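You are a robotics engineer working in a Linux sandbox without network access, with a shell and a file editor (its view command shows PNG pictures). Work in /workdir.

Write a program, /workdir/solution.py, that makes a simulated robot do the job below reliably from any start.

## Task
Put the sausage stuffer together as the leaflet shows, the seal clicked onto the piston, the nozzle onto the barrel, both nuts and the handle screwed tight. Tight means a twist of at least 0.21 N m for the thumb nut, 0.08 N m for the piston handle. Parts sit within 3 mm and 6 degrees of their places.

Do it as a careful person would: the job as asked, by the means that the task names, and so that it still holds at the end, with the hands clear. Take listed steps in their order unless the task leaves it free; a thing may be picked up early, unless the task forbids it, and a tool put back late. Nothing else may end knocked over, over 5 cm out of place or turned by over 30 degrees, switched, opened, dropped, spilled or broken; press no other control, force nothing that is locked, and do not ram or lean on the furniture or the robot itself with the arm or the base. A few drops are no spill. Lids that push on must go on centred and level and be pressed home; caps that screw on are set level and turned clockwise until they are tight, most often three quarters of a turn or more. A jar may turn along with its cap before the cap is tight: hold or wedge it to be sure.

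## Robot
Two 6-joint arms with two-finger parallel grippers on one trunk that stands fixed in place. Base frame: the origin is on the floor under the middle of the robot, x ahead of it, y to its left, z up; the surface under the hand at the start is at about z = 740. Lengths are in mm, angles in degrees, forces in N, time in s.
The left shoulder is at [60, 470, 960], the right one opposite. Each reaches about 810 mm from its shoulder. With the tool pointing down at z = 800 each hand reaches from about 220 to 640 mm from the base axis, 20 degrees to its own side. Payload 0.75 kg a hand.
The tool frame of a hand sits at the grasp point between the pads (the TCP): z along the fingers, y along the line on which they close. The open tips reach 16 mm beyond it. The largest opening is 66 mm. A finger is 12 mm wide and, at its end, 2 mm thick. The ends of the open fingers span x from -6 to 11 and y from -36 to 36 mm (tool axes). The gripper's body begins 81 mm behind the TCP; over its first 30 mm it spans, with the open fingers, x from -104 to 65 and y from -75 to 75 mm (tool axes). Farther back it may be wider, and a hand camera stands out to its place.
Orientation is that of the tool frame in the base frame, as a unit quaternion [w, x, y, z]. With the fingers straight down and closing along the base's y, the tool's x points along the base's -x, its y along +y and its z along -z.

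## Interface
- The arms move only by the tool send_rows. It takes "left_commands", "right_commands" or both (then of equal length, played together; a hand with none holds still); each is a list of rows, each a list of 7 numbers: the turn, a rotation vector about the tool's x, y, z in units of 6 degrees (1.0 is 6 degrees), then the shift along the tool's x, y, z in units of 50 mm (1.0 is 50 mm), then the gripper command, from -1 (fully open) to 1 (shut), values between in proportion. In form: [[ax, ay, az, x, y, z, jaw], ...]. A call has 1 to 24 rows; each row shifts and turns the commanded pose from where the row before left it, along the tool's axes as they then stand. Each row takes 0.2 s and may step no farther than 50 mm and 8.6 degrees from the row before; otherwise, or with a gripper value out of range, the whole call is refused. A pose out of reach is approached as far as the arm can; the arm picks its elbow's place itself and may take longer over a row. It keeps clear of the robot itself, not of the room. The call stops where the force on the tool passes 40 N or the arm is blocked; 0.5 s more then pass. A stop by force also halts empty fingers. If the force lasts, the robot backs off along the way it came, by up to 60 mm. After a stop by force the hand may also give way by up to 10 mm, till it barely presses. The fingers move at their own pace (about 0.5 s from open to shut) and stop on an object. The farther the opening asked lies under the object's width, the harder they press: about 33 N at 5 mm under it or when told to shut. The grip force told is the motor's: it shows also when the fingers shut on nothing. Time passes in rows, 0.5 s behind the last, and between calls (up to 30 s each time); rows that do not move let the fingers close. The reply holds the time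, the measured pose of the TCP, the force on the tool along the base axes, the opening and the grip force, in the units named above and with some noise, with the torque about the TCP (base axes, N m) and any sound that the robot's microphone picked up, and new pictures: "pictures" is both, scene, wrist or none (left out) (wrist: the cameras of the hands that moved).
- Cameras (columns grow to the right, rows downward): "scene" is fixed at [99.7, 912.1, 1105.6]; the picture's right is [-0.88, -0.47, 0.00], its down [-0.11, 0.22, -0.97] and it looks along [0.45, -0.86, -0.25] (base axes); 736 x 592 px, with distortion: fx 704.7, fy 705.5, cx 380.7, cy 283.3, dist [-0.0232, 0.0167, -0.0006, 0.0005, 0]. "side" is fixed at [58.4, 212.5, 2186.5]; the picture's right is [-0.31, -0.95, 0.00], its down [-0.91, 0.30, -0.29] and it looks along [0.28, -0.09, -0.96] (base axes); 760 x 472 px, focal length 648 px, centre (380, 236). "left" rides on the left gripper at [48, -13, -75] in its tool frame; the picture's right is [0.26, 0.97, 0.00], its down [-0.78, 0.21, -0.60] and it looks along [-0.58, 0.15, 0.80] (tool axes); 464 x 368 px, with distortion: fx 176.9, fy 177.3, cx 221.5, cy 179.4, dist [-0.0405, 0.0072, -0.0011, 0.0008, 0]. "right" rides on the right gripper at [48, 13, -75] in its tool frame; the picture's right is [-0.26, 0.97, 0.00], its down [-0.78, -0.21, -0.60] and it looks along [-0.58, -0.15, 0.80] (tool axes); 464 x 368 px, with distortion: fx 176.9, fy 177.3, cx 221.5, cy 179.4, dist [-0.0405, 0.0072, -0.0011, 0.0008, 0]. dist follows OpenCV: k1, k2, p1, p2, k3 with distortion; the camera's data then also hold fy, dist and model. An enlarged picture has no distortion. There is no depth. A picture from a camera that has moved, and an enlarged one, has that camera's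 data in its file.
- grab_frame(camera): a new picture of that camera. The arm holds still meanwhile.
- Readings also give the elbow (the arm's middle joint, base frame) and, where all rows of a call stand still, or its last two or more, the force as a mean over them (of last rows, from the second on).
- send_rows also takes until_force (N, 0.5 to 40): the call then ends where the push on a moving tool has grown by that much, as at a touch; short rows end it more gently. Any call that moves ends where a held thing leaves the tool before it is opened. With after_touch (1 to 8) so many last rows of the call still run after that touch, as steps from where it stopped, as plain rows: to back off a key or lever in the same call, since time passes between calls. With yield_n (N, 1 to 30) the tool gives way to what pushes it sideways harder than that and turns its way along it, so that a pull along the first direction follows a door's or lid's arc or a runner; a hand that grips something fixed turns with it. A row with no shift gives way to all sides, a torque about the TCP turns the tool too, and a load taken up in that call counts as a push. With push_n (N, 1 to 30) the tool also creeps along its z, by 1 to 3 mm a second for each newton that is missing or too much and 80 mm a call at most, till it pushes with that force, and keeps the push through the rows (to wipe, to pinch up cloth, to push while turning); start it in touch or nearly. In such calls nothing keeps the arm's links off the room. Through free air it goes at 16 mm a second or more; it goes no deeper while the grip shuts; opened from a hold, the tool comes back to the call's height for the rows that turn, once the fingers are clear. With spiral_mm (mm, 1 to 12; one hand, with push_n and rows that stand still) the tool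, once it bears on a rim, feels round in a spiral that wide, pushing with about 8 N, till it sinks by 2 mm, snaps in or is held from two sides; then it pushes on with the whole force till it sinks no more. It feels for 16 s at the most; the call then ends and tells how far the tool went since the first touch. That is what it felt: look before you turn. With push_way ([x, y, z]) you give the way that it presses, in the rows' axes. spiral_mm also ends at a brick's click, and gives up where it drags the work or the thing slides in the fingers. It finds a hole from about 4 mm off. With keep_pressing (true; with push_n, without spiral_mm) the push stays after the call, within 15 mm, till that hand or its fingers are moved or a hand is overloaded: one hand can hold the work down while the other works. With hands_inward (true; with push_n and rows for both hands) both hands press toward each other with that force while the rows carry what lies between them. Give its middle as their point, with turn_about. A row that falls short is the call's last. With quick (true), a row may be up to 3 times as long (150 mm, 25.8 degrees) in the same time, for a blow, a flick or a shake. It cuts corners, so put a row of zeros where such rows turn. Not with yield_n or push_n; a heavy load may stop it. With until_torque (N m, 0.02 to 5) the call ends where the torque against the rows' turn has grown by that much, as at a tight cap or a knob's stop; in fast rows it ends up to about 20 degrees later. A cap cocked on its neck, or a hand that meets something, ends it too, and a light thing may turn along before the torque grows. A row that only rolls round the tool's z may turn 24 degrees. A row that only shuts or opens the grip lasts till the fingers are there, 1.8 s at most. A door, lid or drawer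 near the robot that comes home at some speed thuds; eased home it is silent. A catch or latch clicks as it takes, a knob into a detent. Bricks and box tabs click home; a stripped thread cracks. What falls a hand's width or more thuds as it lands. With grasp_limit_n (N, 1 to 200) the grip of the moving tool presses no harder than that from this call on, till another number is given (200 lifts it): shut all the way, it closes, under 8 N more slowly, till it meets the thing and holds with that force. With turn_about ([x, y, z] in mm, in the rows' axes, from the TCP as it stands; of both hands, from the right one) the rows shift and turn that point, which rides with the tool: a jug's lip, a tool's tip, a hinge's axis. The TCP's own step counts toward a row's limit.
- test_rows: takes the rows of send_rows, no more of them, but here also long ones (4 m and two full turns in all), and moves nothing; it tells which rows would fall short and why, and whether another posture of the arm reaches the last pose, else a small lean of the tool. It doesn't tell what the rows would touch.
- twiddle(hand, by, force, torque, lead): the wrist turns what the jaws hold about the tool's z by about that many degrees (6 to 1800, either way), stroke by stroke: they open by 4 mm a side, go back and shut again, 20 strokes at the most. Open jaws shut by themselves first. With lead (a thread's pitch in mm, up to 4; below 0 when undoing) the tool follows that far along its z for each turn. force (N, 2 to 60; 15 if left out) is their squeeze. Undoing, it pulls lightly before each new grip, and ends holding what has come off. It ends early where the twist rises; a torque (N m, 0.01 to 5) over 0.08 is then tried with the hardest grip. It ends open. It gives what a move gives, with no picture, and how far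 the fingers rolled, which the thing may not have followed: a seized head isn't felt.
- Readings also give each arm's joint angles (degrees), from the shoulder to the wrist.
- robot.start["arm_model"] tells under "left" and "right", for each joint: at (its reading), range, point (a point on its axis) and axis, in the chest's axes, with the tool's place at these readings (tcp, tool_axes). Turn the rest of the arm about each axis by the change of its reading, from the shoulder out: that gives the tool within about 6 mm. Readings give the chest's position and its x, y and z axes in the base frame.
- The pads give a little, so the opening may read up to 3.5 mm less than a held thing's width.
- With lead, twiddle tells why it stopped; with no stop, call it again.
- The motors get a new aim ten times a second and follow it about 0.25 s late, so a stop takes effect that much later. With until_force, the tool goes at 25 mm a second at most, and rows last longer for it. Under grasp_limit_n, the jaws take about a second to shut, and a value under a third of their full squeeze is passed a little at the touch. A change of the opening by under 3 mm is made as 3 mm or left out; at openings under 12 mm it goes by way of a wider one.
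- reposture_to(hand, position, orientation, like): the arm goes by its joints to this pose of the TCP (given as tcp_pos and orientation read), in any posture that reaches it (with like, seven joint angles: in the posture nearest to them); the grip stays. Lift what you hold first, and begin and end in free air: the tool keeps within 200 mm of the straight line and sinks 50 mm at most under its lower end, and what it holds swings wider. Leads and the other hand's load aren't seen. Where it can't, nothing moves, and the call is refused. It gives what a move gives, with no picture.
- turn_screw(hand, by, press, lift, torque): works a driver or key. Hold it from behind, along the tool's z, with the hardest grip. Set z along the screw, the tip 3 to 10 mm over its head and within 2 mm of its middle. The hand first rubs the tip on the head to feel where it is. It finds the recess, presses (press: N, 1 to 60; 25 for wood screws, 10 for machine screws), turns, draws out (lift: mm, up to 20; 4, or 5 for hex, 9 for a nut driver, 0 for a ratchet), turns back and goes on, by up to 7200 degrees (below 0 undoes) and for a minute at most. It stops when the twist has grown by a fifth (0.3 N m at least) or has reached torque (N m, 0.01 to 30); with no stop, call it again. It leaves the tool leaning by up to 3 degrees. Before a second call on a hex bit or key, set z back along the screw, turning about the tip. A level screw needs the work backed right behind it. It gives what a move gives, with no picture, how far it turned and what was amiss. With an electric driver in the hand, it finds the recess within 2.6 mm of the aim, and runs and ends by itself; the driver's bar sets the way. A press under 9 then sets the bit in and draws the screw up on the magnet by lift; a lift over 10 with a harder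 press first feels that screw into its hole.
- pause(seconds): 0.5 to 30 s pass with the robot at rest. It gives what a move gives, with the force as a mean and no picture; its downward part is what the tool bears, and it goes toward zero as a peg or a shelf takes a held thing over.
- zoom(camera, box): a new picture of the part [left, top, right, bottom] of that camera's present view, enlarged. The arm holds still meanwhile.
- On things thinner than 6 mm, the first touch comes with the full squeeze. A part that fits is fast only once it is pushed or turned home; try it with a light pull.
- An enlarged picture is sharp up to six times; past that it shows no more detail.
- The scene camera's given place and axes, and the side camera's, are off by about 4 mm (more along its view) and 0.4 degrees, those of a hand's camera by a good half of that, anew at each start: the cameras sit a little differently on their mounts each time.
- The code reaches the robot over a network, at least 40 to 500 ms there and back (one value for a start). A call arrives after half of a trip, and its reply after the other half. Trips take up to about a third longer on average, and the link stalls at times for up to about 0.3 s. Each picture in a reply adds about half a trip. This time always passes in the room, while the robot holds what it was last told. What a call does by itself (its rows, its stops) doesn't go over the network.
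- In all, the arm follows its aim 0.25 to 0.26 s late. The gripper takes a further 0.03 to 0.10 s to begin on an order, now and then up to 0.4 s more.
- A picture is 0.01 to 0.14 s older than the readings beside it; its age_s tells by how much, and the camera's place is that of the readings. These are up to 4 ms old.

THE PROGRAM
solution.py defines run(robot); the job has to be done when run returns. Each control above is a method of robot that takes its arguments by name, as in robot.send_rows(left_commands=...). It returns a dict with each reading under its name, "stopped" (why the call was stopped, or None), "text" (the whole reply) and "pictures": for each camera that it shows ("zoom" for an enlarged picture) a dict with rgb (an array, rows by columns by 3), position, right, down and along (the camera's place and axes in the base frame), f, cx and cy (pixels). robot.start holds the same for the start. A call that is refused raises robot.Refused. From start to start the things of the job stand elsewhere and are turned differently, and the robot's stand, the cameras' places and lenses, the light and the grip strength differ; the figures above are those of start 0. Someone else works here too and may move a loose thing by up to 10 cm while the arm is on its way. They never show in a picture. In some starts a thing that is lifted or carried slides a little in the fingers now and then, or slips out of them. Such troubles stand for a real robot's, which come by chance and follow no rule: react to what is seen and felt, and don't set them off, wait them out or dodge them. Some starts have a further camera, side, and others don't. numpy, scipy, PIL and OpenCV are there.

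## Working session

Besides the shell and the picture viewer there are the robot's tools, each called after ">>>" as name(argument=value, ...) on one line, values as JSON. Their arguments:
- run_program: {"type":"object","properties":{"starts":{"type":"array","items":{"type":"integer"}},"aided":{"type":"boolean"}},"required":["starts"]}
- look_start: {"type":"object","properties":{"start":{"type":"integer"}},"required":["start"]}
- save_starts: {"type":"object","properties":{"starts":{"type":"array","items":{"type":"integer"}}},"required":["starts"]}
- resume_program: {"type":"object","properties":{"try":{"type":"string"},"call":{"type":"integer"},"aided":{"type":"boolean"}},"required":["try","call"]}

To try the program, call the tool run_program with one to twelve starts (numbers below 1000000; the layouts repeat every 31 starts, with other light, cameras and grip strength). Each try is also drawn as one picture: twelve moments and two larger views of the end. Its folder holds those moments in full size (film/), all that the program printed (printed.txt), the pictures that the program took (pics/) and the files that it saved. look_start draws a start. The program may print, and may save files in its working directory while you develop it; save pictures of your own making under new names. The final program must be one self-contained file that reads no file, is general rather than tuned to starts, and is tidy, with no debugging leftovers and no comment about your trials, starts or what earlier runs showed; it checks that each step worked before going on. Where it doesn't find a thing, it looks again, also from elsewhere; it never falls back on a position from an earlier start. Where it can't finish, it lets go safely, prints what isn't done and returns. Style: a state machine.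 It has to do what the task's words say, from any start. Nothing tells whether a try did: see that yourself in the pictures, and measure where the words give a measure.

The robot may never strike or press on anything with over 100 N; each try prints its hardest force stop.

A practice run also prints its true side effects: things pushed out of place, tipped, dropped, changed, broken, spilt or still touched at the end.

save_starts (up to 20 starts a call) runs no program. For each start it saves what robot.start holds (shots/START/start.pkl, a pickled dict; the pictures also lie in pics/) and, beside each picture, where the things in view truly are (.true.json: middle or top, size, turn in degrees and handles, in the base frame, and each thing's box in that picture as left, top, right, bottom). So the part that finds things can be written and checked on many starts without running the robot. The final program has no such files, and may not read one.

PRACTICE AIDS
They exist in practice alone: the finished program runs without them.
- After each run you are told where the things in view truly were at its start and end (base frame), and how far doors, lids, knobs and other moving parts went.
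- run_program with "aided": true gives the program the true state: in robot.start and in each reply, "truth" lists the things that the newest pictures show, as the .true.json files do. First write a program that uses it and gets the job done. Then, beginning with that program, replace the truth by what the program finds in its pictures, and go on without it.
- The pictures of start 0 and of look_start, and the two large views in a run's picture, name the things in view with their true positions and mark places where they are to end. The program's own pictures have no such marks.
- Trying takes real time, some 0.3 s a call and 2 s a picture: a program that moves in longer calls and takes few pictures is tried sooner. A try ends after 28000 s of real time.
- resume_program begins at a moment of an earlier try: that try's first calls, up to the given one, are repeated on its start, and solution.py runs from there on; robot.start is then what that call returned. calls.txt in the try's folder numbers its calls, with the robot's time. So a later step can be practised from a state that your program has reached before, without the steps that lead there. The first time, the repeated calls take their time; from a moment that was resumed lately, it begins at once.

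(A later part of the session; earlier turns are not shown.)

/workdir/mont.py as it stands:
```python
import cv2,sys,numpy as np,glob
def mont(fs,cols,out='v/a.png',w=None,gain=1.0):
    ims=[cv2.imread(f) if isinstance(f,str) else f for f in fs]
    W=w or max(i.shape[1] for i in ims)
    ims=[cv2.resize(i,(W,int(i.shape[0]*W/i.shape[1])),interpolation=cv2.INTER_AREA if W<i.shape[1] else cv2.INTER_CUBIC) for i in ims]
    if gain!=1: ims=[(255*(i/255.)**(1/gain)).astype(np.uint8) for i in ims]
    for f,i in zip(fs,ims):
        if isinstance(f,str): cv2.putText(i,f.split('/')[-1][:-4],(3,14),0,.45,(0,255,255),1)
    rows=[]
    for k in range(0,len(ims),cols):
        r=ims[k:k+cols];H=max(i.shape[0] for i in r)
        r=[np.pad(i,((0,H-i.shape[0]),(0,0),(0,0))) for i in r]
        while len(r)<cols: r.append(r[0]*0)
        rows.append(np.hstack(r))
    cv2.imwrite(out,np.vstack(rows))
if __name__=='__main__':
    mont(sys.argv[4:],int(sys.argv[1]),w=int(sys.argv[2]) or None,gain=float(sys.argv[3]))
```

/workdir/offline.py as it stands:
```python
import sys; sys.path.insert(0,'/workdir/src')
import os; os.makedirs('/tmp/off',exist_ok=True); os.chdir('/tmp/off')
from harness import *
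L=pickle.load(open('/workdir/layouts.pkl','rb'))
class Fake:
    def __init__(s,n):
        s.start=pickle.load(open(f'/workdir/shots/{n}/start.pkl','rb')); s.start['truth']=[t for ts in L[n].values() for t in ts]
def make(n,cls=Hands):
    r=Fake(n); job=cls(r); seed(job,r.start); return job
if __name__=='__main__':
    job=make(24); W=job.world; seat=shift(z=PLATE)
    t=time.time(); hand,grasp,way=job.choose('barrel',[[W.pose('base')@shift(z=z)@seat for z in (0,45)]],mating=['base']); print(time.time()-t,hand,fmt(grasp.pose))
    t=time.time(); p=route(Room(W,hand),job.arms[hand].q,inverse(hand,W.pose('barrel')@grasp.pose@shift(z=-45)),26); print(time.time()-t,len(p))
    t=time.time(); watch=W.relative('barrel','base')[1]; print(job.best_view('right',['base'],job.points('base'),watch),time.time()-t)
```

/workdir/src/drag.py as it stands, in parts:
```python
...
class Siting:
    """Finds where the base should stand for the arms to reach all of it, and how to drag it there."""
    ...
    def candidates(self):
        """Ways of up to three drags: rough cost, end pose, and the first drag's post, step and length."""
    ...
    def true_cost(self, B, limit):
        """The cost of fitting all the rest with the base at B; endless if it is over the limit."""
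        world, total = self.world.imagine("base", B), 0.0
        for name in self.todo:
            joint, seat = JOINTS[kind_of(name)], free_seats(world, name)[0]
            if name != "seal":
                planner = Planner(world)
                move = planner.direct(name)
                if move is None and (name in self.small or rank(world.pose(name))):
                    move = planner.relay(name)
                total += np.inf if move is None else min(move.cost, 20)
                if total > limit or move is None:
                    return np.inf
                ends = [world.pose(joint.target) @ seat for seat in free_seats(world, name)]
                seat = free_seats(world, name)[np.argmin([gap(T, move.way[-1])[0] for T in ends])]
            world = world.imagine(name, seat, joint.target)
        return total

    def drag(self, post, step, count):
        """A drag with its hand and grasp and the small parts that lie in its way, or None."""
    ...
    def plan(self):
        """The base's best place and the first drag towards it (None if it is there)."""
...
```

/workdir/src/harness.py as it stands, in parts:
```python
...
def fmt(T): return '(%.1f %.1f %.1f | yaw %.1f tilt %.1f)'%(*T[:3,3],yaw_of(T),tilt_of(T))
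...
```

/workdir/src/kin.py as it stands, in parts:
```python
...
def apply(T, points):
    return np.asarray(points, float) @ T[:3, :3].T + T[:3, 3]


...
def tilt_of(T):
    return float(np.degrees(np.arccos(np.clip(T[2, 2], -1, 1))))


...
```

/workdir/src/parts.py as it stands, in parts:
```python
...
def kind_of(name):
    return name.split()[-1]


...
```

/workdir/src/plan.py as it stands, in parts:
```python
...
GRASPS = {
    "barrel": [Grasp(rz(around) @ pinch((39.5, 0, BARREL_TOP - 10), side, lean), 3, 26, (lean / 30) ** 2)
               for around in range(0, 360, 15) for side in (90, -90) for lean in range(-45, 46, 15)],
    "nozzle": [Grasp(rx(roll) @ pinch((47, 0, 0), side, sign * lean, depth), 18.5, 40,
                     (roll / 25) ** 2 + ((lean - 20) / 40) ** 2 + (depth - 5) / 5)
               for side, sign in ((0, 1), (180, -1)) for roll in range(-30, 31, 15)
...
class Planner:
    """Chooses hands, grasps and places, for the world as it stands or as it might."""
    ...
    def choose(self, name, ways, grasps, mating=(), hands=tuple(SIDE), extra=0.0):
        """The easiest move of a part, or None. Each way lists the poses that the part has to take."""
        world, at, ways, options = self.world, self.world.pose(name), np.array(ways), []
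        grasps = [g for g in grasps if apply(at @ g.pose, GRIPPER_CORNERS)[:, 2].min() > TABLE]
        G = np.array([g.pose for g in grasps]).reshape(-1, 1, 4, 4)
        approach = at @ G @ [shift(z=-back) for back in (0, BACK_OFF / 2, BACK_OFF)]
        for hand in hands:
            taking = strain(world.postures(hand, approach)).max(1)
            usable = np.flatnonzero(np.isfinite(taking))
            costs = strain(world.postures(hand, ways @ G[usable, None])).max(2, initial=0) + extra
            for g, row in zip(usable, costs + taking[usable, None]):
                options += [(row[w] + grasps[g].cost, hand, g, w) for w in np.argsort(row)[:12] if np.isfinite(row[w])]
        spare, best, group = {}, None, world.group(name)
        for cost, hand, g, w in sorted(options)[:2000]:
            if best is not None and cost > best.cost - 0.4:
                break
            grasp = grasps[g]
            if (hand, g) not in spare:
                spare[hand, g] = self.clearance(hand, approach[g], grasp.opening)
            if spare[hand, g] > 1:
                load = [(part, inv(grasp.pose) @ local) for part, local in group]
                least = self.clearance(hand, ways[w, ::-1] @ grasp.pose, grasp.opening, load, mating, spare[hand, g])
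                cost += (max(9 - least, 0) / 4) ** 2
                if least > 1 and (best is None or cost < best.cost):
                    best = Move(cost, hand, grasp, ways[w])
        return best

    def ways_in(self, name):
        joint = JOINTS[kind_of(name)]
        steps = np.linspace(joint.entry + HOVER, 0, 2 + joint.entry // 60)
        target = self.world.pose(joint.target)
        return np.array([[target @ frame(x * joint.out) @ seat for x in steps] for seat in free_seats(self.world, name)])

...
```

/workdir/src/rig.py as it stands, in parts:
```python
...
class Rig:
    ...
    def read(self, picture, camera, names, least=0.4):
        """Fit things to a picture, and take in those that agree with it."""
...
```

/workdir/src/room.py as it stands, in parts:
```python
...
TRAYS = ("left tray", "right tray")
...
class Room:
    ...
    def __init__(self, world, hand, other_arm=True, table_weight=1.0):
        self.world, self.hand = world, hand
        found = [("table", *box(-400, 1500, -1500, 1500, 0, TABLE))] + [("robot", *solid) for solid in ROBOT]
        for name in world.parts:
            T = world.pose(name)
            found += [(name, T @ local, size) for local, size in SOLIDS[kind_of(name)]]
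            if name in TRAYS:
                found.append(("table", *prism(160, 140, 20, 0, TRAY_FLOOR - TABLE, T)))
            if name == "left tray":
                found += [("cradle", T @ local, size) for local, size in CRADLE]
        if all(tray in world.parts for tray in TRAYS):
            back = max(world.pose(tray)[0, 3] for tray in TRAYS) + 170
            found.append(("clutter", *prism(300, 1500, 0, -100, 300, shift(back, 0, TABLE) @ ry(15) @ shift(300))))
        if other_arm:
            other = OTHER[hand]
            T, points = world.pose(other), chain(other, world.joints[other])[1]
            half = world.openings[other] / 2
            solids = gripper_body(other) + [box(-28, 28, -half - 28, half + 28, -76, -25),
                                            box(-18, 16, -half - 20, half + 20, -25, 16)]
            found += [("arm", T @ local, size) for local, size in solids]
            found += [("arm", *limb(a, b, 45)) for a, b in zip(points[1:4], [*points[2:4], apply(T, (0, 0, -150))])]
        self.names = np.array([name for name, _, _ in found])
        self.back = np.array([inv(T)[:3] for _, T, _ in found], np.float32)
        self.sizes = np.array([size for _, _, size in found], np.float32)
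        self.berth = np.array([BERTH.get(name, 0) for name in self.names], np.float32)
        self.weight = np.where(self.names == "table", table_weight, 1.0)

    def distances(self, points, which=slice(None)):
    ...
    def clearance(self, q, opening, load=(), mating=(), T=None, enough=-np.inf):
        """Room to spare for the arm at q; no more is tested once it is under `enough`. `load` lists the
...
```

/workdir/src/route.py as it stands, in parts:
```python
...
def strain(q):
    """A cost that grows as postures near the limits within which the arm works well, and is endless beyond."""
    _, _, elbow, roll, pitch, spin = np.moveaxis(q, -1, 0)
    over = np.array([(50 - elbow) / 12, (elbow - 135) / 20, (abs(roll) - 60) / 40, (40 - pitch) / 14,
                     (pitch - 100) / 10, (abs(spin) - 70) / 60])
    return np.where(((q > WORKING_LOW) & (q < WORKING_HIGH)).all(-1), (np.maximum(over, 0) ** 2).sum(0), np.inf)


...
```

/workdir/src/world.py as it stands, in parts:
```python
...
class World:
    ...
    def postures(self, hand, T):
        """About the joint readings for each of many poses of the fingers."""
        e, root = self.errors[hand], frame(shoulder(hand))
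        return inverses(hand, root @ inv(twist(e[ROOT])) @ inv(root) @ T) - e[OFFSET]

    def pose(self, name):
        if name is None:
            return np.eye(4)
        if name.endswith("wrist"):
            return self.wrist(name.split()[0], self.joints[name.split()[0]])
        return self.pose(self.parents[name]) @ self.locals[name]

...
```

View /workdir/v/a.png

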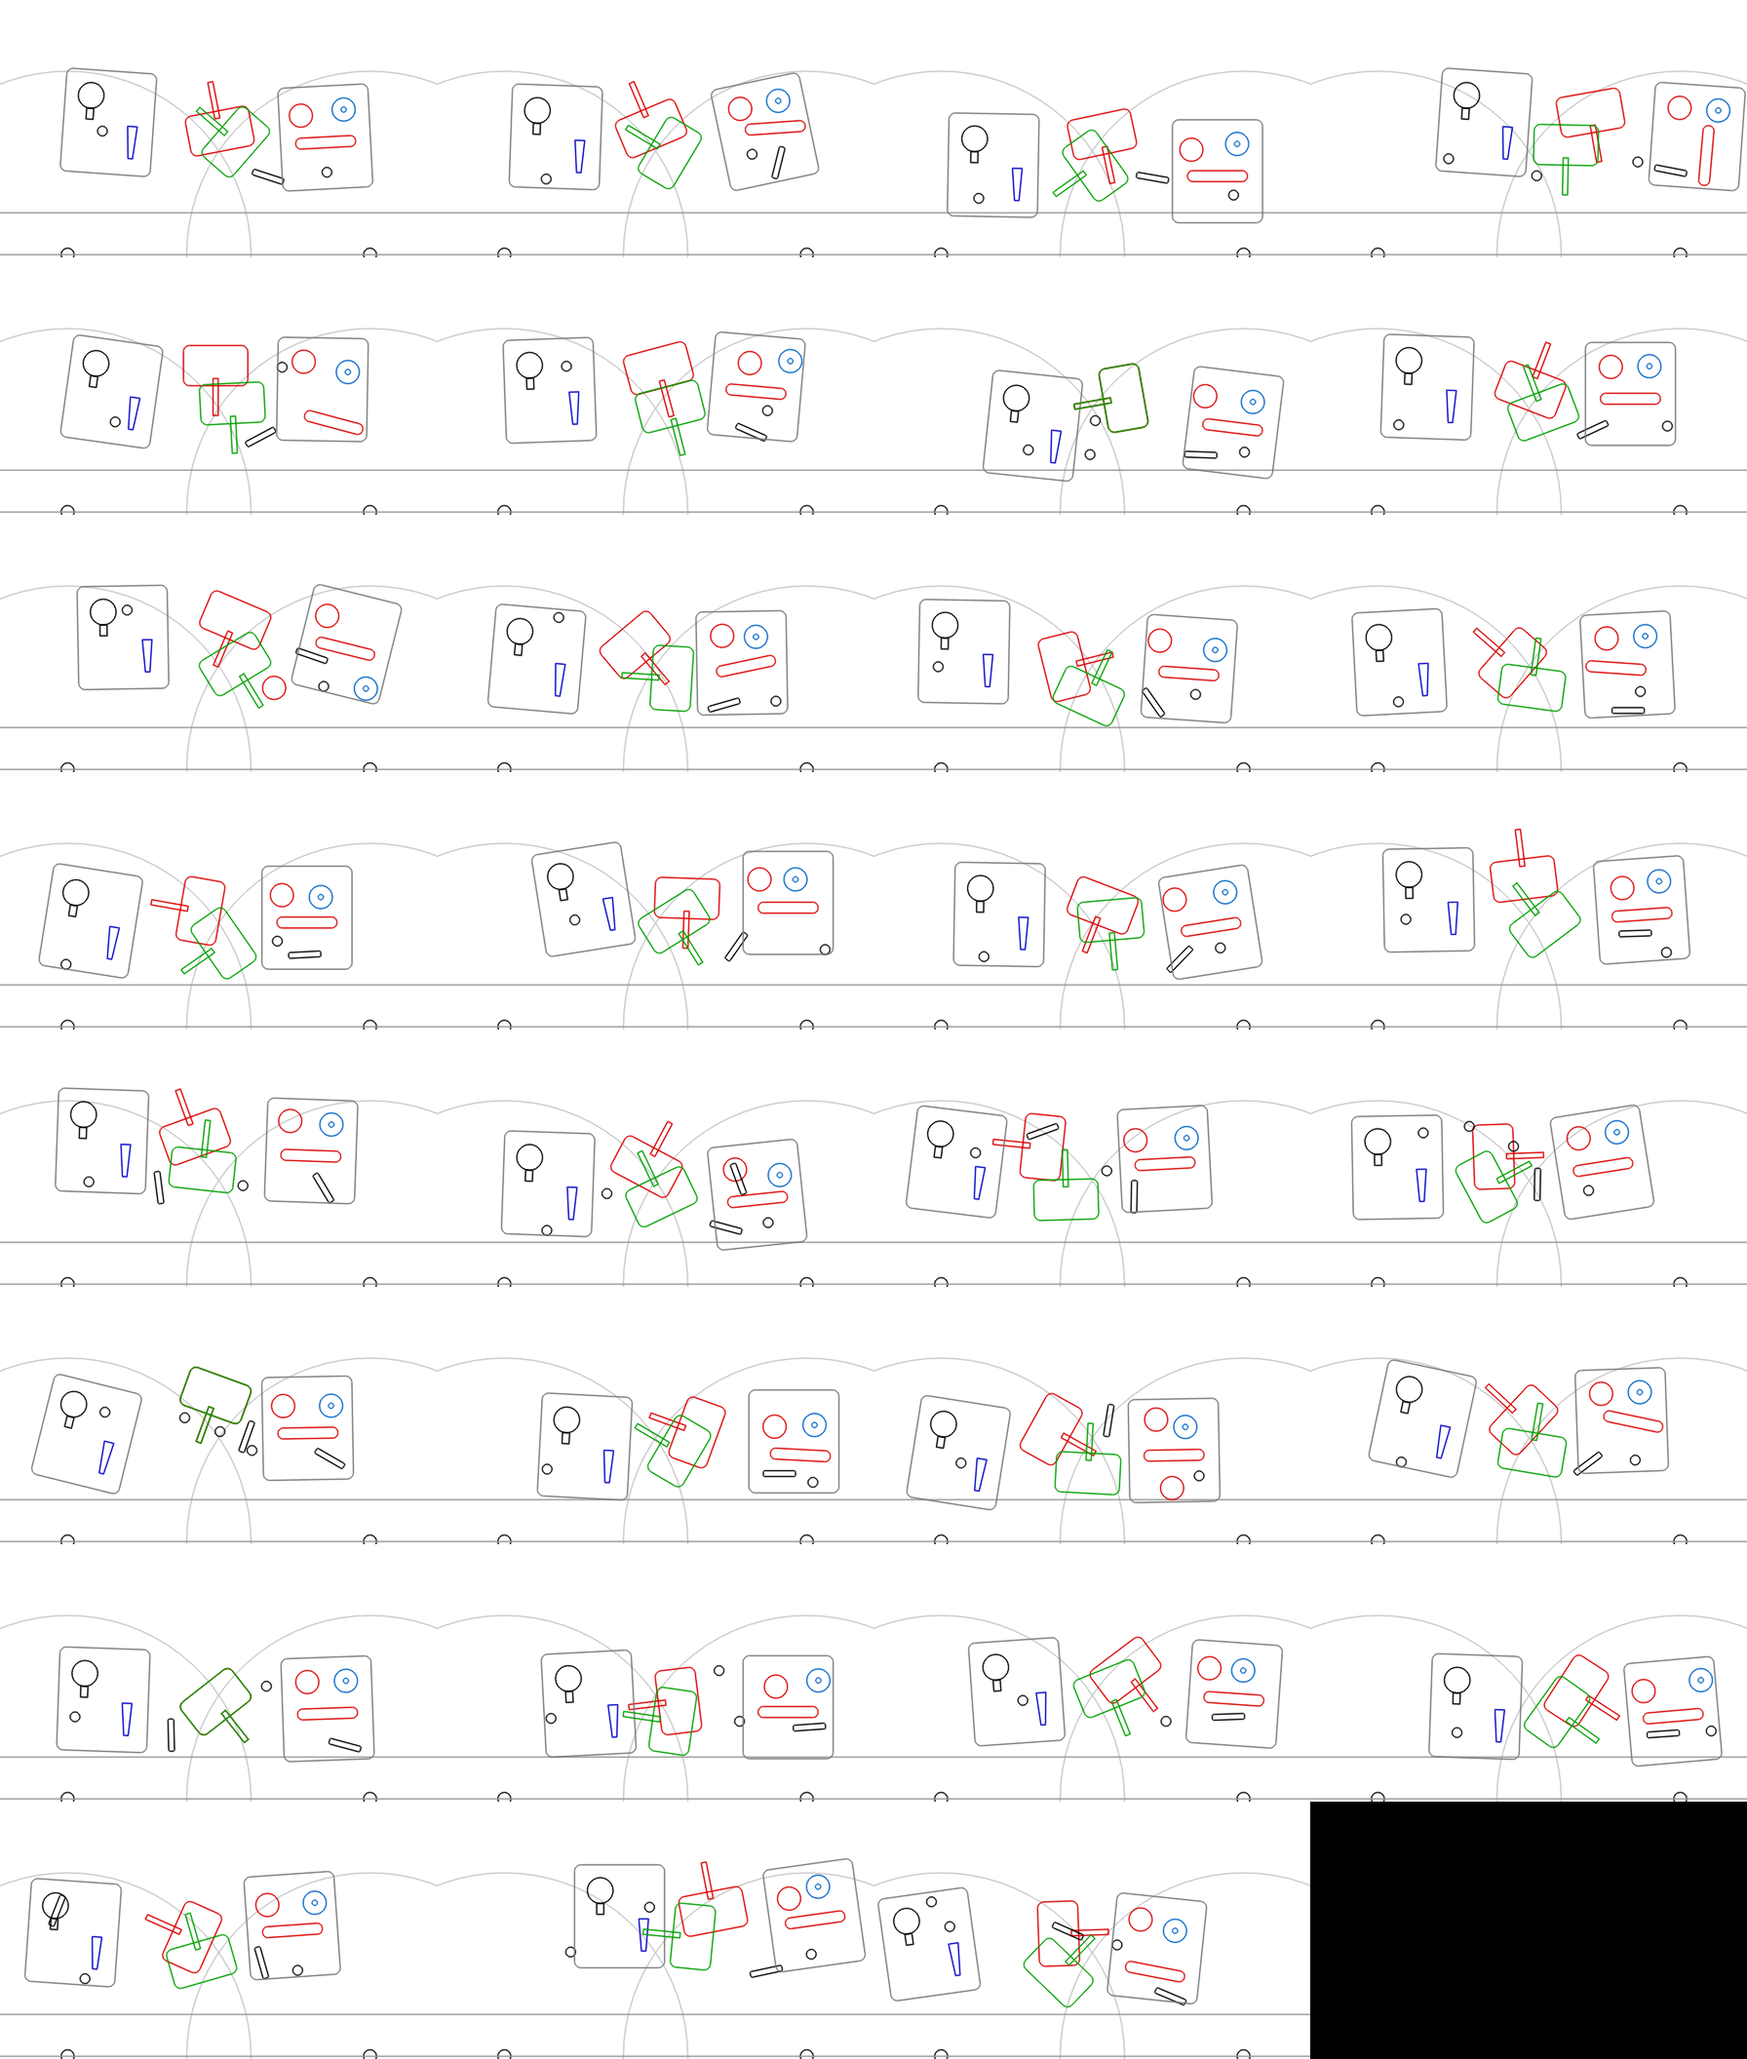

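```bash
cd /workdir && cat > t14.py <<'EOF'
from offline import *
for n in (6,20,8,29,16):
    job=make(n); W=job.world; print(n,{p:fmt(W.pose(p)) for p in W.parts})
    S=Siting(W); print(S.takers); rough,spent,middle,facing,first=S.candidates(); print(len(rough),np.isfinite(rough).sum(),S.rim(S.walls,*(np.array([z]) for z in S.start)))
    for k in np.argsort(rough)[:3]: print(rough[k],spent[k],middle[k],np.degrees(np.angle(facing[k])),first[k])
    P=Planner(W)
    for name in LOOSE_PARTS: print(name, bool(P.choose(name,np.zeros((1,0,4,4)),GRASPS[kind_of(name)])),bool(P.choose(name,np.zeros((1,0,4,4)),SPARE_GRASPS[kind_of(name)])),end='; ')
    print()
print(L[29]['thumb nut'],L[25]['thumb nut'])
EOF
python t14.py
```

```text
6 {'base': '(414.0 -97.0 740.0 | yaw 100.0 tilt 0.0)', 'barrel': '(413.9 236.2 744.0 | yaw 174.0 tilt 0.0)', 'piston': '(402.0 -499.0 744.0 | yaw 70.0 tilt 0.0)', 'bridge': '(323.0 -436.0 744.0 | yaw 173.0 tilt 0.0)', 'nozzle': '(312.7 111.8 764.0 | yaw 174.0 tilt 0.0)', 'seal': '(420.0 -351.0 744.0 | yaw -115.0 tilt 0.0)', 'first nut': '(253.0 199.0 744.0 | yaw 35.0 tilt 0.0)', 'second nut': '(246.0 -473.0 744.0 | yaw -109.0 tilt 0.0)', 'handle': '(238.0 -337.0 744.0 | yaw -92.0 tilt 0.0)', 'left tray': '(328.0 185.0 740.0 | yaw 174.0 tilt 0.0)', 'right tray': '(338.0 -438.0 740.0 | yaw 173.0 tilt 0.0)'}
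{'first nut': ['left'], 'second nut': ['right'], 'handle': ['right']}
24466 20738 [-14.26]
4.855917012683005 4.84 (357.77787306189583-45.654025475164026j) 69.25714661656963 [75.  +0.j   -7.5+12.99j  7.  +0.j  ]
4.948157415610431 4.84 (338.18135694033094-55.762978746265276j) 74.54542171658436 [ 75.   +0.j   -10.61+10.61j   7.   +0.j  ]
4.96 4.96 (326.57393167005057-48.47567085696868j) 71.89667335033701 [ 75.   +0.j   -10.61+10.61j   8.   +0.j  ]
barrel True False; nozzle True False; seal True True; piston True True; bridge True False; first nut True True; second nut True True; handle True True; 
20 {'base': '(514.0 10.0 740.0 | yaw 160.0 tilt 0.0)', 'barrel': '(486.5 450.9 744.0 | yaw 166.0 tilt 0.0)', 'piston': '(482.0 -349.0 744.0 | yaw 89.0 tilt 0.0)', 'bridge': '(397.0 -277.0 744.0 | yaw -179.0 tilt 0.0)', 'nozzle': '(368.5 340.9 764.0 | yaw 166.0 tilt 0.0)', 'seal': '(481.0 -200.0 744.0 | yaw -55.0 tilt 0.0)', 'first nut': '(462.0 354.0 744.0 | yaw -135.0 tilt 0.0)', 'second nut': '(343.0 -103.0 740.0 | yaw -110.0 tilt 0.0)', 'handle': '(318.0 -345.0 744.0 | yaw -120.0 tilt 0.0)', 'left tray': '(394.0 411.0 740.0 | yaw 166.0 tilt 0.0)', 'right tray': '(412.0 -276.0 740.0 | yaw -179.0 tilt 0.0)'}
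{'first nut': ['left'], 'second nut': ['right'], 'handle': ['right']}
37790 23930 [-20.06]
10.300507388337898 10.28 (301.51319400345653-2.121866742275749j) 115.12926254992848 [ 75.  +0.j  -12.99+7.5j  10.  +0.j ]
10.396927708472818 10.28 (291.1574448945636+5.704172957628847j) 100.51045417274972 [ 75.  +0.j  -12.99+7.5j   7.  +0.j ]
10.402993385698048 10.399999999999999 (285.39489578855483-2.7557786944467644j) 106.69360798398682 [ 75.  +0.j  -12.99+7.5j  10.  +0.j ]
barrel True False; nozzle True False; seal True True; piston True True; bridge True False; first nut True True; second nut True True; handle True True; 
8 {'base': '(524.0 -51.0 740.0 | yaw 157.0 tilt 0.0)', 'barrel': '(549.0 359.3 744.0 | yaw -179.0 tilt 0.0)', 'piston': '(311.0 -457.0 744.0 | yaw 170.0 tilt 0.0)', 'bridge': '(435.0 -393.0 744.0 | yaw 166.0 tilt 0.0)', 'nozzle': '(463.0 222.9 764.0 | yaw -179.0 tilt 0.0)', 'seal': '(537.0 -337.0 744.0 | yaw 177.0 tilt 0.0)', 'first nut': '(555.0 285.0 744.0 | yaw 122.0 tilt 0.0)', 'second nut': '(318.0 -326.0 744.0 | yaw 87.0 tilt 0.0)', 'handle': '(413.0 -289.0 744.0 | yaw -109.0 tilt 0.0)', 'left tray': '(470.0 298.0 740.0 | yaw -179.0 tilt 0.0)', 'right tray': '(449.0 -397.0 740.0 | yaw 166.0 tilt 0.0)'}
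{'first nut': ['left'], 'second nut': ['right'], 'handle': ['right']}
16562 4378 [21.48]
9.979921675719714 9.92 (383.2726715052735-51.60700588866399j) -152.14878302433493 [-75.  +0.j   -14.49-3.88j  12.  +0.j  ]
10.17696146487415 9.92 (383.40064870064225-63.1886362741394j) -157.32208073611037 [-75.  +0.j   -14.49-3.88j  12.  +0.j  ]
10.19159524563865 9.92 (390.62249695823806-51.2035169638588j) -150.33667761549592 [ 75.   +0.j   -10.61-10.61j   4.   +0.j  ]
barrel True False; nozzle True False; seal True True; piston True True; bridge True False; first nut True True; second nut True True; handle True True; 
29 {'base': '(510.0 -179.0 740.0 | yaw 11.0 tilt 0.0)', 'barrel': '(575.0 172.0 744.0 | yaw -180.0 tilt 0.0)', 'piston': '(587.0 -505.0 744.0 | yaw 38.0 tilt 0.0)', 'bridge': '(484.0 -496.0 744.0 | yaw -172.0 tilt 0.0)', 'nozzle': '(487.0 37.0 764.0 | yaw -180.0 tilt 0.0)', 'seal': '(550.0 -415.0 744.0 | yaw 103.0 tilt 0.0)', 'first nut': '(384.0 264.0 739.0 | yaw -59.0 tilt 0.0)', 'second nut': '(377.0 -484.0 744.0 | yaw 113.0 tilt 0.0)', 'handle': '(324.0 -344.0 740.0 | yaw -78.0 tilt 0.0)', 'left tray': '(495.0 112.0 740.0 | yaw -180.0 tilt 0.0)', 'right tray': '(498.0 -493.0 740.0 | yaw -172.0 tilt 0.0)'}
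{'first nut': ['left'], 'second nut': ['right'], 'handle': ['right']}
8293 4594 [47.]
18.687082565316018 9.680000000000001 (423.63502995526835-126.54287806231471j) 80.16393943583347 [ 75.  +0.j   -14.49-3.88j   8.  +0.j  ]
19.704150378387133 9.92 (420.55700137958615-139.40819072992775j) 79.06221875827147 [ 75.   +0.j   -10.61-10.61j   7.   +0.j  ]
20.122853805027063 9.8 (422.7682663949564-118.41385529762394j) 85.4564611217305 [ 75.  +0.j   -14.49-3.88j   8.  +0.j  ]
barrel True False; nozzle True False; seal True True; piston True True; bridge True False; first nut True True; second nut True True; handle True True; 
16 {'base': '(518.0 74.0 740.0 | yaw 20.0 tilt 0.0)', 'barrel': '(587.0 420.4 744.0 | yaw 178.0 tilt 0.0)', 'piston': '(556.0 -350.0 744.0 | yaw -62.0 tilt 0.0)', 'bridge': '(459.0 -286.0 744.0 | yaw 178.0 tilt 0.0)', 'nozzle': '(494.0 289.3 764.0 | yaw 178.0 tilt 0.0)', 'seal': '(567.0 -222.0 744.0 | yaw -39.0 tilt 0.0)', 'first nut': '(378.0 404.0 744.0 | yaw -62.0 tilt 0.0)', 'second nut': '(366.0 -75.0 740.0 | yaw 37.0 tilt 0.0)', 'handle': '(359.0 -325.0 744.0 | yaw -149.0 tilt 0.0)', 'left tray': '(505.0 363.0 740.0 | yaw 178.0 tilt 0.0)', 'right tray': '(474.0 -287.0 740.0 | yaw 178.0 tilt 0.0)'}
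{'first nut': ['left'], 'second nut': ['right'], 'handle': ['right']}
12855 1095 [37.19]
15.864939997857224 5.4399999999999995 (412.5193184052+60.41714254456742j) -40.66013605846323 [-75.+0.j -15.+0.j  12.+0.j]
16.10508837395123 9.92 (381.82841873546107+51.20932497060285j) -10.76951080550984 [ 75.  +0.j   -14.49-3.88j   5.  +0.j  ]
16.36878522667441 10.04 (382.1837887625519+60.15745793309097j) -11.876439487243466 [ 75.   +0.j   -10.61-10.61j   5.   +0.j  ]
barrel True False; nozzle True False; seal True True; piston True True; bridge True False; first nut True True; second nut True True; handle True True; 
[{'name': 'thumb nut', 'centre': [384.0, 264.0, 751.0], 'size': [32.0, 28.0, 20.0], 'yaw': -89.0, 'tilt': 8, 'foot_top_z': [739.0, 764.0], 'box': [331, 153, 351, 170]}, {'name': 'thumb nut', 'centre': [377.0, -484.0, 754.0], 'size': [32.0, 28.0, 20.0], 'yaw': 83.0, 'tilt': 0, 'foot_top_z': [744.0, 764.0]}] [{'name': 'thumb nut', 'centre': [310.0, 325.0, 754.0], 'size': [32.0, 28.0, 20.0], 'yaw': 68.0, 'tilt': 0, 'foot_top_z': [744.0, 764.0], 'box': [343, 93, 363, 112]}, {'name': 'thumb nut', 'centre': [301.0, -261.0, 751.0], 'size': [32.0, 28.0, 20.0], 'yaw': 48.0, 'tilt': 8, 'foot_top_z': [738.0, 764.0], 'box': [-24, -20, -17, -12]}]
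```

```bash
cd /workdir && python - <<'EOF'
s=open('src/room.py').read()
s=s.replace('''            back = max(world.pose(tray)[0, 3] for tray in TRAYS) + 170
''','''            back = max(world.pose(name)[0, 3] + (170 if name in TRAYS else 130)
                       for name in (*TRAYS, "base") if name in world.parts)
''')
open('src/room.py','w').write(s)
s=open('src/drag.py').read()
s=s.replace("min(move.cost, 20)","move.cost")
open('src/drag.py','w').write(s)
EOF
cat > t14.py <<'EOF'
from offline import *
job=make(8); W=job.world; P=Planner(W)
ways=P.ways_in('seal')
for g in GRASPS['seal'][:4]:
    q=W.postures('right',ways@g.pose); s=strain(q)
    for w in range(len(ways)):
        if np.isfinite(s[w]).sum()>=2: print(round(tilt_of(g.pose)),w,s[w],q[w,0],q[w,-1],P.clearance('right',ways[w]@g.pose,24,[('seal',inv(g.pose))],['piston']))
EOF
python t14.py
```

```text
126 0 [1.18 1.75  inf  inf] [ -37.41  -11.65  138.17   45.98   87.1  -134.42] [ -37.41   27.78  143.34   57.43   58.45 -170.74] -1.61077880859375
126 1 [1.47 1.81  inf  inf] [ -32.31   -2.03  127.63   36.96   95.78 -142.82] [ -32.31   30.62  132.17   40.76   66.4  -166.18] 1.7093629837036133
126 2 [1.95 2.08  inf  inf] [ -25.76    5.7   117.74   27.92  103.54 -151.12] [ -25.76   34.03  121.94   28.17   74.66 -166.26] 1.7093563079833984
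126 8 [1.81 1.84 2.07  inf] [ 21.19  13.75 106.25 -31.6  104.6  145.88] [ 21.19  38.49 110.26 -31.    79.9  160.72] 1.7093915939331055
126 9 [1.3  1.59 1.88  inf] [ 28.72   8.41 113.99 -39.44  96.44 138.48] [ 28.72  35.44 118.11 -41.45  72.49 158.63] 1.7093610763549805
126 10 [1.07 1.42 1.81  inf] [ 35.65   1.39 123.4  -46.9   87.26 132.17] [ 35.65  32.02 127.77 -53.91  64.49 159.81] 1.7093629837036133
126 11 [0.87 1.33 1.93  inf] [ 41.47  -7.4  133.76 -54.35  77.35 126.02] [ 41.47  28.83 138.62 -70.25  57.4  165.36] 1.7093677520751953
126 12 [0.87 1.8  3.05  inf] [ 45.08 -18.33 144.31 -61.65  66.33 118.31] [ 45.08  26.83 150.03 -92.64  53.79 176.13] 1.7093687057495117
126 17 [1.26 2.3   inf  inf] [ -39.44  -23.65  148.5    55.03   76.88 -123.77] [-39.44  26.72 154.74  81.62  53.77 178.21] -17.9404296875
136 0 [0. 0. 0. 0.] [ 33.37  -4.92 125.58 -30.36  92.49 -38.75] [ 33.37  25.62 133.23 -35.64  60.08 -17.62] -0.07541942596435547
136 1 [0.   0.07 0.18 0.17] [ 37.58 -13.62 134.65 -38.21  84.54 -49.74] [ 37.58  22.2  143.16 -51.32  52.07 -16.5 ] -0.07543277740478516
136 2 [0.18 0.57 0.87 0.97] [ 38.82 -24.1  143.48 -45.31  74.93 -63.1 ] [ 38.82  19.57 153.41 -74.24  45.5   -9.75] -0.0754404067993164
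136 3 [0.68 1.41  inf  inf] [ 33.86 -35.92 150.94 -49.49  61.36 -82.62] [  33.86   18.78  162.92 -107.8    44.5     2.33] -0.07541942596435547
136 6 [0.93 1.71  inf  inf] [-27.85 -36.02 151.    48.53  43.42 102.11] [-27.85  18.79 162.99 133.47  45.21  -1.86] -0.07540273666381836
136 7 [0.21 0.58 1.12 1.85] [-32.88 -24.2  143.55  51.57  57.94  79.39] [-32.88  19.55 153.5   99.9   42.37   9.88] -0.07539987564086914
136 8 [0.   0.08 0.18 0.29] [-31.67 -13.71 134.72  47.92  69.31  66.31] [-31.67  22.18 143.25  73.88  46.28  20.37] -0.0754251480102539
136 9 [0. 0. 0. 0.] [-27.48  -4.98 125.66  42.42  79.19  56.63] [-27.48  25.59 133.31  55.6   53.42  25.32] -0.07541942596435547
136 10 [0. 0. 0. 0.] [-21.74   2.06 117.21  36.23  88.11  47.92] [-21.74  29.07 124.36  42.33  61.32  25.7 ] -0.07540750503540039
136 11 [0. 0. 0. 0.] [-15.15   7.48 110.06  29.51  95.97  38.96] [-15.15  32.13 116.96  31.74  68.64  22.89] -0.07541084289550781
136 12 [0.06 0.   0.   0.  ] [ -8.08  11.2  104.85  22.09 102.35  29.1 ] [ -8.08  34.41 111.64  22.41  74.49  17.84] -0.07538938522338867
136 13 [0.45 0.   0.   0.  ] [ -0.76  13.11 102.09  13.82 106.7   18.13] [ -0.76  35.63 108.84  13.52  78.21  11.28] -0.07542228698730469
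136 14 [0.73 0.   0.   0.  ] [  6.63  13.11 102.07   4.85 108.56   6.33] [  6.63  35.64 108.83   4.68  79.37   3.91] -0.07539606094360352
136 15 [0.6 0.  0.  0. ] [ 13.95  11.22 104.82  -4.41 107.75  -5.71] [ 13.95  34.43 111.61  -4.3   77.84  -3.45] -0.07539129257202148
136 16 [0.2 0.  0.  0. ] [ 21.02   7.52 110.01 -13.49 104.48 -17.33] [ 21.02  32.15 116.91 -13.61  73.79 -10.03] -0.07539987564086914
136 17 [0. 0. 0. 0.] [ 27.62   2.12 117.14 -22.14  99.22 -28.25] [ 27.62  29.09 124.29 -23.72  67.65 -15.04] -0.0754251480102539
126 0 [1.57 1.88  inf  inf] [ 36.41   0.45 124.59 -34.3   98.18 145.23] [ 36.41  31.61 129.01 -36.72  68.9  165.8 ] 1.7093467712402344
126 1 [1.25 1.71 2.25  inf] [ 42.05  -8.57 135.02 -43.29  89.77 137.02] [ 42.05  28.5  139.96 -51.88  60.65 168.79] -1.61077880859375
126 2 [1.19 2.08  inf  inf] [ 45.26 -19.8  145.52 -52.38  80.19 127.36] [ 45.26  26.74 151.39 -73.45  54.51 177.79] -17.9404296875
126 7 [0.96 2.09  inf  inf] [ -39.46  -22.08  147.32   63.61   62.61 -115.27] [-39.46  26.69 153.41 100.61  54.02 179.88] 1.7093677520751953
126 8 [0.82 1.38 2.13  inf] [ -36.92  -10.39  136.91   56.56   74.25 -124.01] [ -36.92   28.05  141.98   76.17   55.8  -168.01] 1.7093629837036133
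126 9 [1.01 1.38 1.81  inf] [ -31.59   -1.02  126.4    49.1    84.39 -130.39] [ -31.59   31.01  130.89   58.25   62.21 -160.94] 1.7093467712402344
126 10 [1.23 1.53 1.85  inf] [ -24.92    6.51  116.64   41.67   93.8  -136.53] [ -24.92   34.44  120.82   44.86   70.12 -158.6 ] 1.7093610763549805
126 11 [1.56 1.76 2.    inf] [ -17.54   12.35  108.33   33.99  102.32 -143.53] [ -17.54   37.65  112.36   33.97   77.83 -159.81] 1.709390640258789
126 12 [2.75 2.08  inf  inf] [  -9.76   16.44  102.15   25.6   109.41 -152.04] [  -9.76   40.16  106.14   24.18   84.19 -163.69] 1.7094001770019531
136 0 [0.01 0.17 0.33 0.31] [-32.42 -16.55 137.33  40.43  81.92  53.33] [-32.42  21.3  146.2   57.17  49.84  15.17] -0.07541942596435547
136 1 [0. 0. 0. 0.] [-28.89  -7.32 128.24  32.73  90.26  41.89] [-28.89  24.57 136.1   39.77  57.69  17.75] -0.0754251480102539
136 2 [0. 0. 0. 0.] [-23.5    0.2  119.54  24.62  97.36  31.38] [-23.5   28.09 126.8   27.    65.52  16.1 ] -0.07543039321899414
136 3 [0.1 0.  0.  0. ] [-17.11   6.09 111.95  16.11 103.11  20.64] [-17.11  31.31 118.9   16.49  72.16  11.71] -0.07541942596435547
136 4 [0.49 0.   0.   0.  ] [-10.15  10.31 106.12   7.14 107.02   9.22] [-10.15  33.85 112.93   7.01  76.89   5.52] -0.07539606094360352
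136 5 [0.74 0.   0.   0.  ] [ -2.88  12.75 102.61  -2.11 108.59  -2.75] [ -2.88  35.4  109.37  -2.04  79.2   -1.69] -0.0754079818725586
136 6 [0.57 0.   0.   0.  ] [  4.5   13.31 101.79 -11.22 107.52 -14.7 ] [  4.5   35.76 108.54 -10.91  78.83  -9.14] -0.0754232406616211
136 7 [0.15 0.   0.   0.  ] [ 11.86  11.96 103.76 -19.72 103.87 -25.96] [ 11.86  34.89 110.53 -19.75  75.84 -16.02] -0.07538127899169922
136 8 [0. 0. 0. 0.] [ 19.02   8.76 108.29 -27.39  98.04 -36.14] [ 19.02  32.9  115.14 -28.89  70.56 -21.59] -0.07540750503540039
136 9 [0. 0. 0. 0.] [ 25.79   3.84 114.92 -34.3   90.57 -45.33] [ 25.79  30.04 121.98 -38.99  63.6  -25.15] -0.07540082931518555
136 10 [0. 0. 0. 0.] [ 31.83  -2.72 123.06 -40.64  81.93 -54.02] [ 31.83  26.64 130.53 -51.27  55.76 -25.84] -0.0754251480102539
136 11 [0.   0.02 0.07 0.11] [ 36.58 -10.94 132.02 -46.4   72.36 -63.23] [ 36.58  23.14 140.24 -67.77  48.2  -22.4 ] -0.07543039321899414
136 12 [0.1  0.38 0.74 1.21] [ 38.91 -20.91 141.02 -50.84  61.54 -74.92] [ 38.91  20.19 150.48 -91.28  42.99 -13.5 ] -0.07541942596435547
136 13 [0.65 1.2   inf  inf] [ 36.24 -32.48 149.02 -50.8   48.18 -93.63] [  36.24   18.75  160.35 -122.97   43.5    -1.09] -0.07541704177856445
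136 17 [0.3  0.8  1.19 1.47] [-32.29 -27.53 145.9   47.05  71.49  67.99] [-32.29  19.08 156.37  83.05  44.37   6.5 ] -0.07543277740478516
```

```bash
cd /workdir && cat > t14.py <<'EOF'
from offline import *
job=make(8); W=job.world; P=Planner(W); R=P.rooms['right']
ways=P.ways_in('seal')
for lean in (54,50,58,-44,-48,-52,-56):
  for dy in (0,2,4):
    pose=nip((32.9, -dy * np.sign(90 * lean), 5), 90, lean); out=[]
    for op in (14,24):
      for T in (ways[12,-1]@pose,W.pose('seal')@pose):
        f=FINGER_POINTS+[0,op/2,0]; pts=np.r_[f,f*[1,-1,1],BODY_POINTS['right']]
        which=(R.names=='piston') if T[0,3]<400 else R.names=='table'
        d=R.distances(apply(T,pts),which); i,j=np.unravel_index(d.argmin(),d.shape); out.append('%.1f s%d %s'%(d.min(),i,pts[j].round()))
    print(lean,dy,out)
EOF
python t14.py
```

```text
54 0 ['2.0 s1 [10. -7. 16.]', '5.0 s2 [10.  7. 16.]', '2.0 s1 [ 10. -12.  16.]', '5.0 s2 [10. 12. 16.]']
54 2 ['2.0 s1 [10. -7. 16.]', '5.0 s2 [10.  7. 16.]', '1.7 s2 [-12. -25.  -8.]', '5.0 s2 [10. 12. 16.]']
54 4 ['2.0 s1 [10. -7. 16.]', '5.0 s2 [10.  7. 16.]', '0.6 s2 [-15. -28. -16.]', '5.0 s2 [10. 12. 16.]']
50 0 ['2.0 s1 [10. -7. 16.]', '5.0 s2 [10.  7. 16.]', '1.6 s2 [-12. -25.  -8.]', '5.0 s2 [10. 12. 16.]']
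50 2 ['2.0 s1 [10. -7. 16.]', '5.0 s2 [10.  7. 16.]', '0.0 s2 [-15. -28. -16.]', '5.0 s2 [10. 12. 16.]']
50 4 ['2.0 s1 [10. -7. 16.]', '5.0 s2 [10.  7. 16.]', '-1.5 s2 [-15. -28. -16.]', '5.0 s2 [10. 12. 16.]']
58 0 ['2.0 s1 [10. -7. 16.]', '5.0 s2 [10.  7. 16.]', '2.0 s1 [ 10. -12.  16.]', '5.0 s2 [10. 12. 16.]']
58 2 ['2.0 s1 [10. -7. 16.]', '5.0 s2 [10.  7. 16.]', '2.0 s1 [ 10. -12.  16.]', '5.0 s2 [10. 12. 16.]']
58 4 ['2.0 s1 [10. -7. 16.]', '5.0 s2 [10.  7. 16.]', '1.8 s2 [-12. -25.  -8.]', '5.0 s2 [10. 12. 16.]']
-44 0 ['2.0 s1 [-6. -7. 16.]', '5.0 s2 [-6.  7. 16.]', '1.3 s2 [ 13. -25.  -8.]', '5.0 s2 [-6. 12. 16.]']
-44 2 ['2.0 s1 [-6. -7. 16.]', '5.0 s2 [-6.  7. 16.]', '-0.1 s2 [ 14. -28. -16.]', '5.0 s2 [-6. 12. 16.]']
-44 4 ['2.0 s1 [-6. -7. 16.]', '5.0 s2 [-6.  7. 16.]', '-1.5 s2 [ 14. -28. -16.]', '5.0 s2 [-6. 12. 16.]']
-48 0 ['2.0 s1 [-6. -7. 16.]', '5.0 s2 [-6.  7. 16.]', '2.0 s1 [ -6. -12.  16.]', '5.0 s2 [-6. 12. 16.]']
-48 2 ['2.0 s1 [-6. -7. 16.]', '5.0 s2 [-6.  7. 16.]', '1.4 s2 [ 13. -25.  -8.]', '5.0 s2 [-6. 12. 16.]']
-48 4 ['2.0 s1 [-6. -7. 16.]', '5.0 s2 [-6.  7. 16.]', '0.4 s2 [ 14. -28. -16.]', '5.0 s2 [-6. 12. 16.]']
-52 0 ['2.0 s1 [-6. -7. 16.]', '2.6 s0 [-103.   24.  -98.]', '2.0 s1 [ -6. -12.  16.]', '2.6 s0 [-103.   24.  -98.]']
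-52 2 ['2.0 s1 [-6. -7. 16.]', '2.6 s0 [-103.   24.  -98.]', '2.0 s1 [ -6. -12.  16.]', '2.6 s0 [-103.   24.  -98.]']
-52 4 ['2.0 s1 [-6. -7. 16.]', '2.6 s0 [-103.   24.  -98.]', '1.4 s2 [ 13. -25.  -8.]', '2.6 s0 [-103.   24.  -98.]']
-56 0 ['2.0 s1 [-6. -7. 16.]', '-7.8 s0 [-103.   24.  -98.]', '2.0 s1 [ -6. -12.  16.]', '-7.8 s0 [-103.   24.  -98.]']
-56 2 ['2.0 s1 [-6. -7. 16.]', '-7.8 s0 [-103.   24.  -98.]', '2.0 s1 [ -6. -12.  16.]', '-7.8 s0 [-103.   24.  -98.]']
-56 4 ['2.0 s1 [-6. -7. 16.]', '-7.8 s0 [-103.   24.  -98.]', '2.0 s1 [ -6. -12.  16.]', '-7.8 s0 [-103.   24.  -98.]']
```

```bash
cd /workdir && python - <<'EOF'
s=open('src/plan.py').read()
s=s.replace('''                least = self.clearance(hand, ways[w, ::-1] @ grasp.pose, grasp.opening, load, mating, spare[hand, g])
''','''                least = self.clearance(hand, ways[w, ::-1] @ grasp.pose, grasp.width + 7, load, mating, spare[hand, g])
''')
open('src/plan.py','w').write(s)
EOF
python t13.py 6 8 20 29 29 29 16 16 30 19 22 9 17
```

```text
6 t 5 19 l+75 x7  14 | bar:l1 noz:l0 sea:r3 pis:r0 bri:r1 fir:l2 sec:r6 han:r5
8 t 4 16 r+75 x4  14 r-75 x12  7 | bar:l0 noz:l1 sea:r3 pis:r0 bri:r1 fir:l2 sec:r2 han:r1
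20 t 9 27 l+75 x10  14 l+75 x8  8 | bar:l0 noz:l1 sea:r3 pis:r0 bri:r1 fir:l2 sec:r2 han:r4
29 t 9 68 r+75 x8  67 r+75 x7  67 r+75 x4  63 r-75 x5  68 r+75 x5  | bar:l7* bar:r0 noz:l0 sea:r3 pis:r0 bri:r0 fir:l11* fir:r2 sec:r3 han:r1
29 t 10 68 r+75 x8  67 r+75 x2  66 r+75 x2  66 r-75 x4  58 | bar:l6 noz:l0 sea:r3 pis:r0 bri:r0 fir:l49* fir:r9* fir:r2 sec:r4 han:r1
29 t 6 68 r+75 x8  61 r-75 x7  58 | bar:l6 noz:l0 sea:r3 pis:r0 bri:r0 fir:l49* fir:r9* fir:r2 sec:r2 han:r1
16 t 12 45 r-75 x10  66 l+75 x4  36 | bar:l0 noz:l6 sea:r3 pis:r1 bri:r2 fir:l2 sec:r11* sec:r4 han:r45* han:l8* han:l1
16 t 14 66 l+75 x6  69 l-75 x9  64 l-75 x2  59 | bar:l0 noz:l1 sea:r3 pis:r1 bri:r2 fir:l2 sec:r8* sec:r2 han:r45* handle:NONE
30 t 12 71 r-75 x8  36 l+75 x5  33 | bar:l0 noz:l2 sea:r3 pis:r1 bri:r5 fir:l9* fir:l2 sec:r8* sec:l2 han:r12* han:l0
19 t 5 28 l+75 x7  23 | bar:l0 noz:l4 sea:r3 pis:r3 bri:r6 fir:l2 sec:r8* sec:l2 han:l1
22 t 9 24 r-75 x10  19 r-75 x8  16 r+75 x7  14 | bar:l0 noz:l2 sea:r3 pis:r0 bri:r1 fir:l3 sec:r3 han:r5
9 t 6 25 l+75 x12  19 l-75 x7  14 | bar:l0 noz:l0 sea:r3 pis:r0 bri:r0 fir:l6 sec:r3 han:r3
17 t 11 30 l+75 x11  23 | bar:l0 noz:l1 sea:r3 pis:r0 bri:r1 fir:l9* fir:l2 sec:r4 han:r8* han:r0
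```

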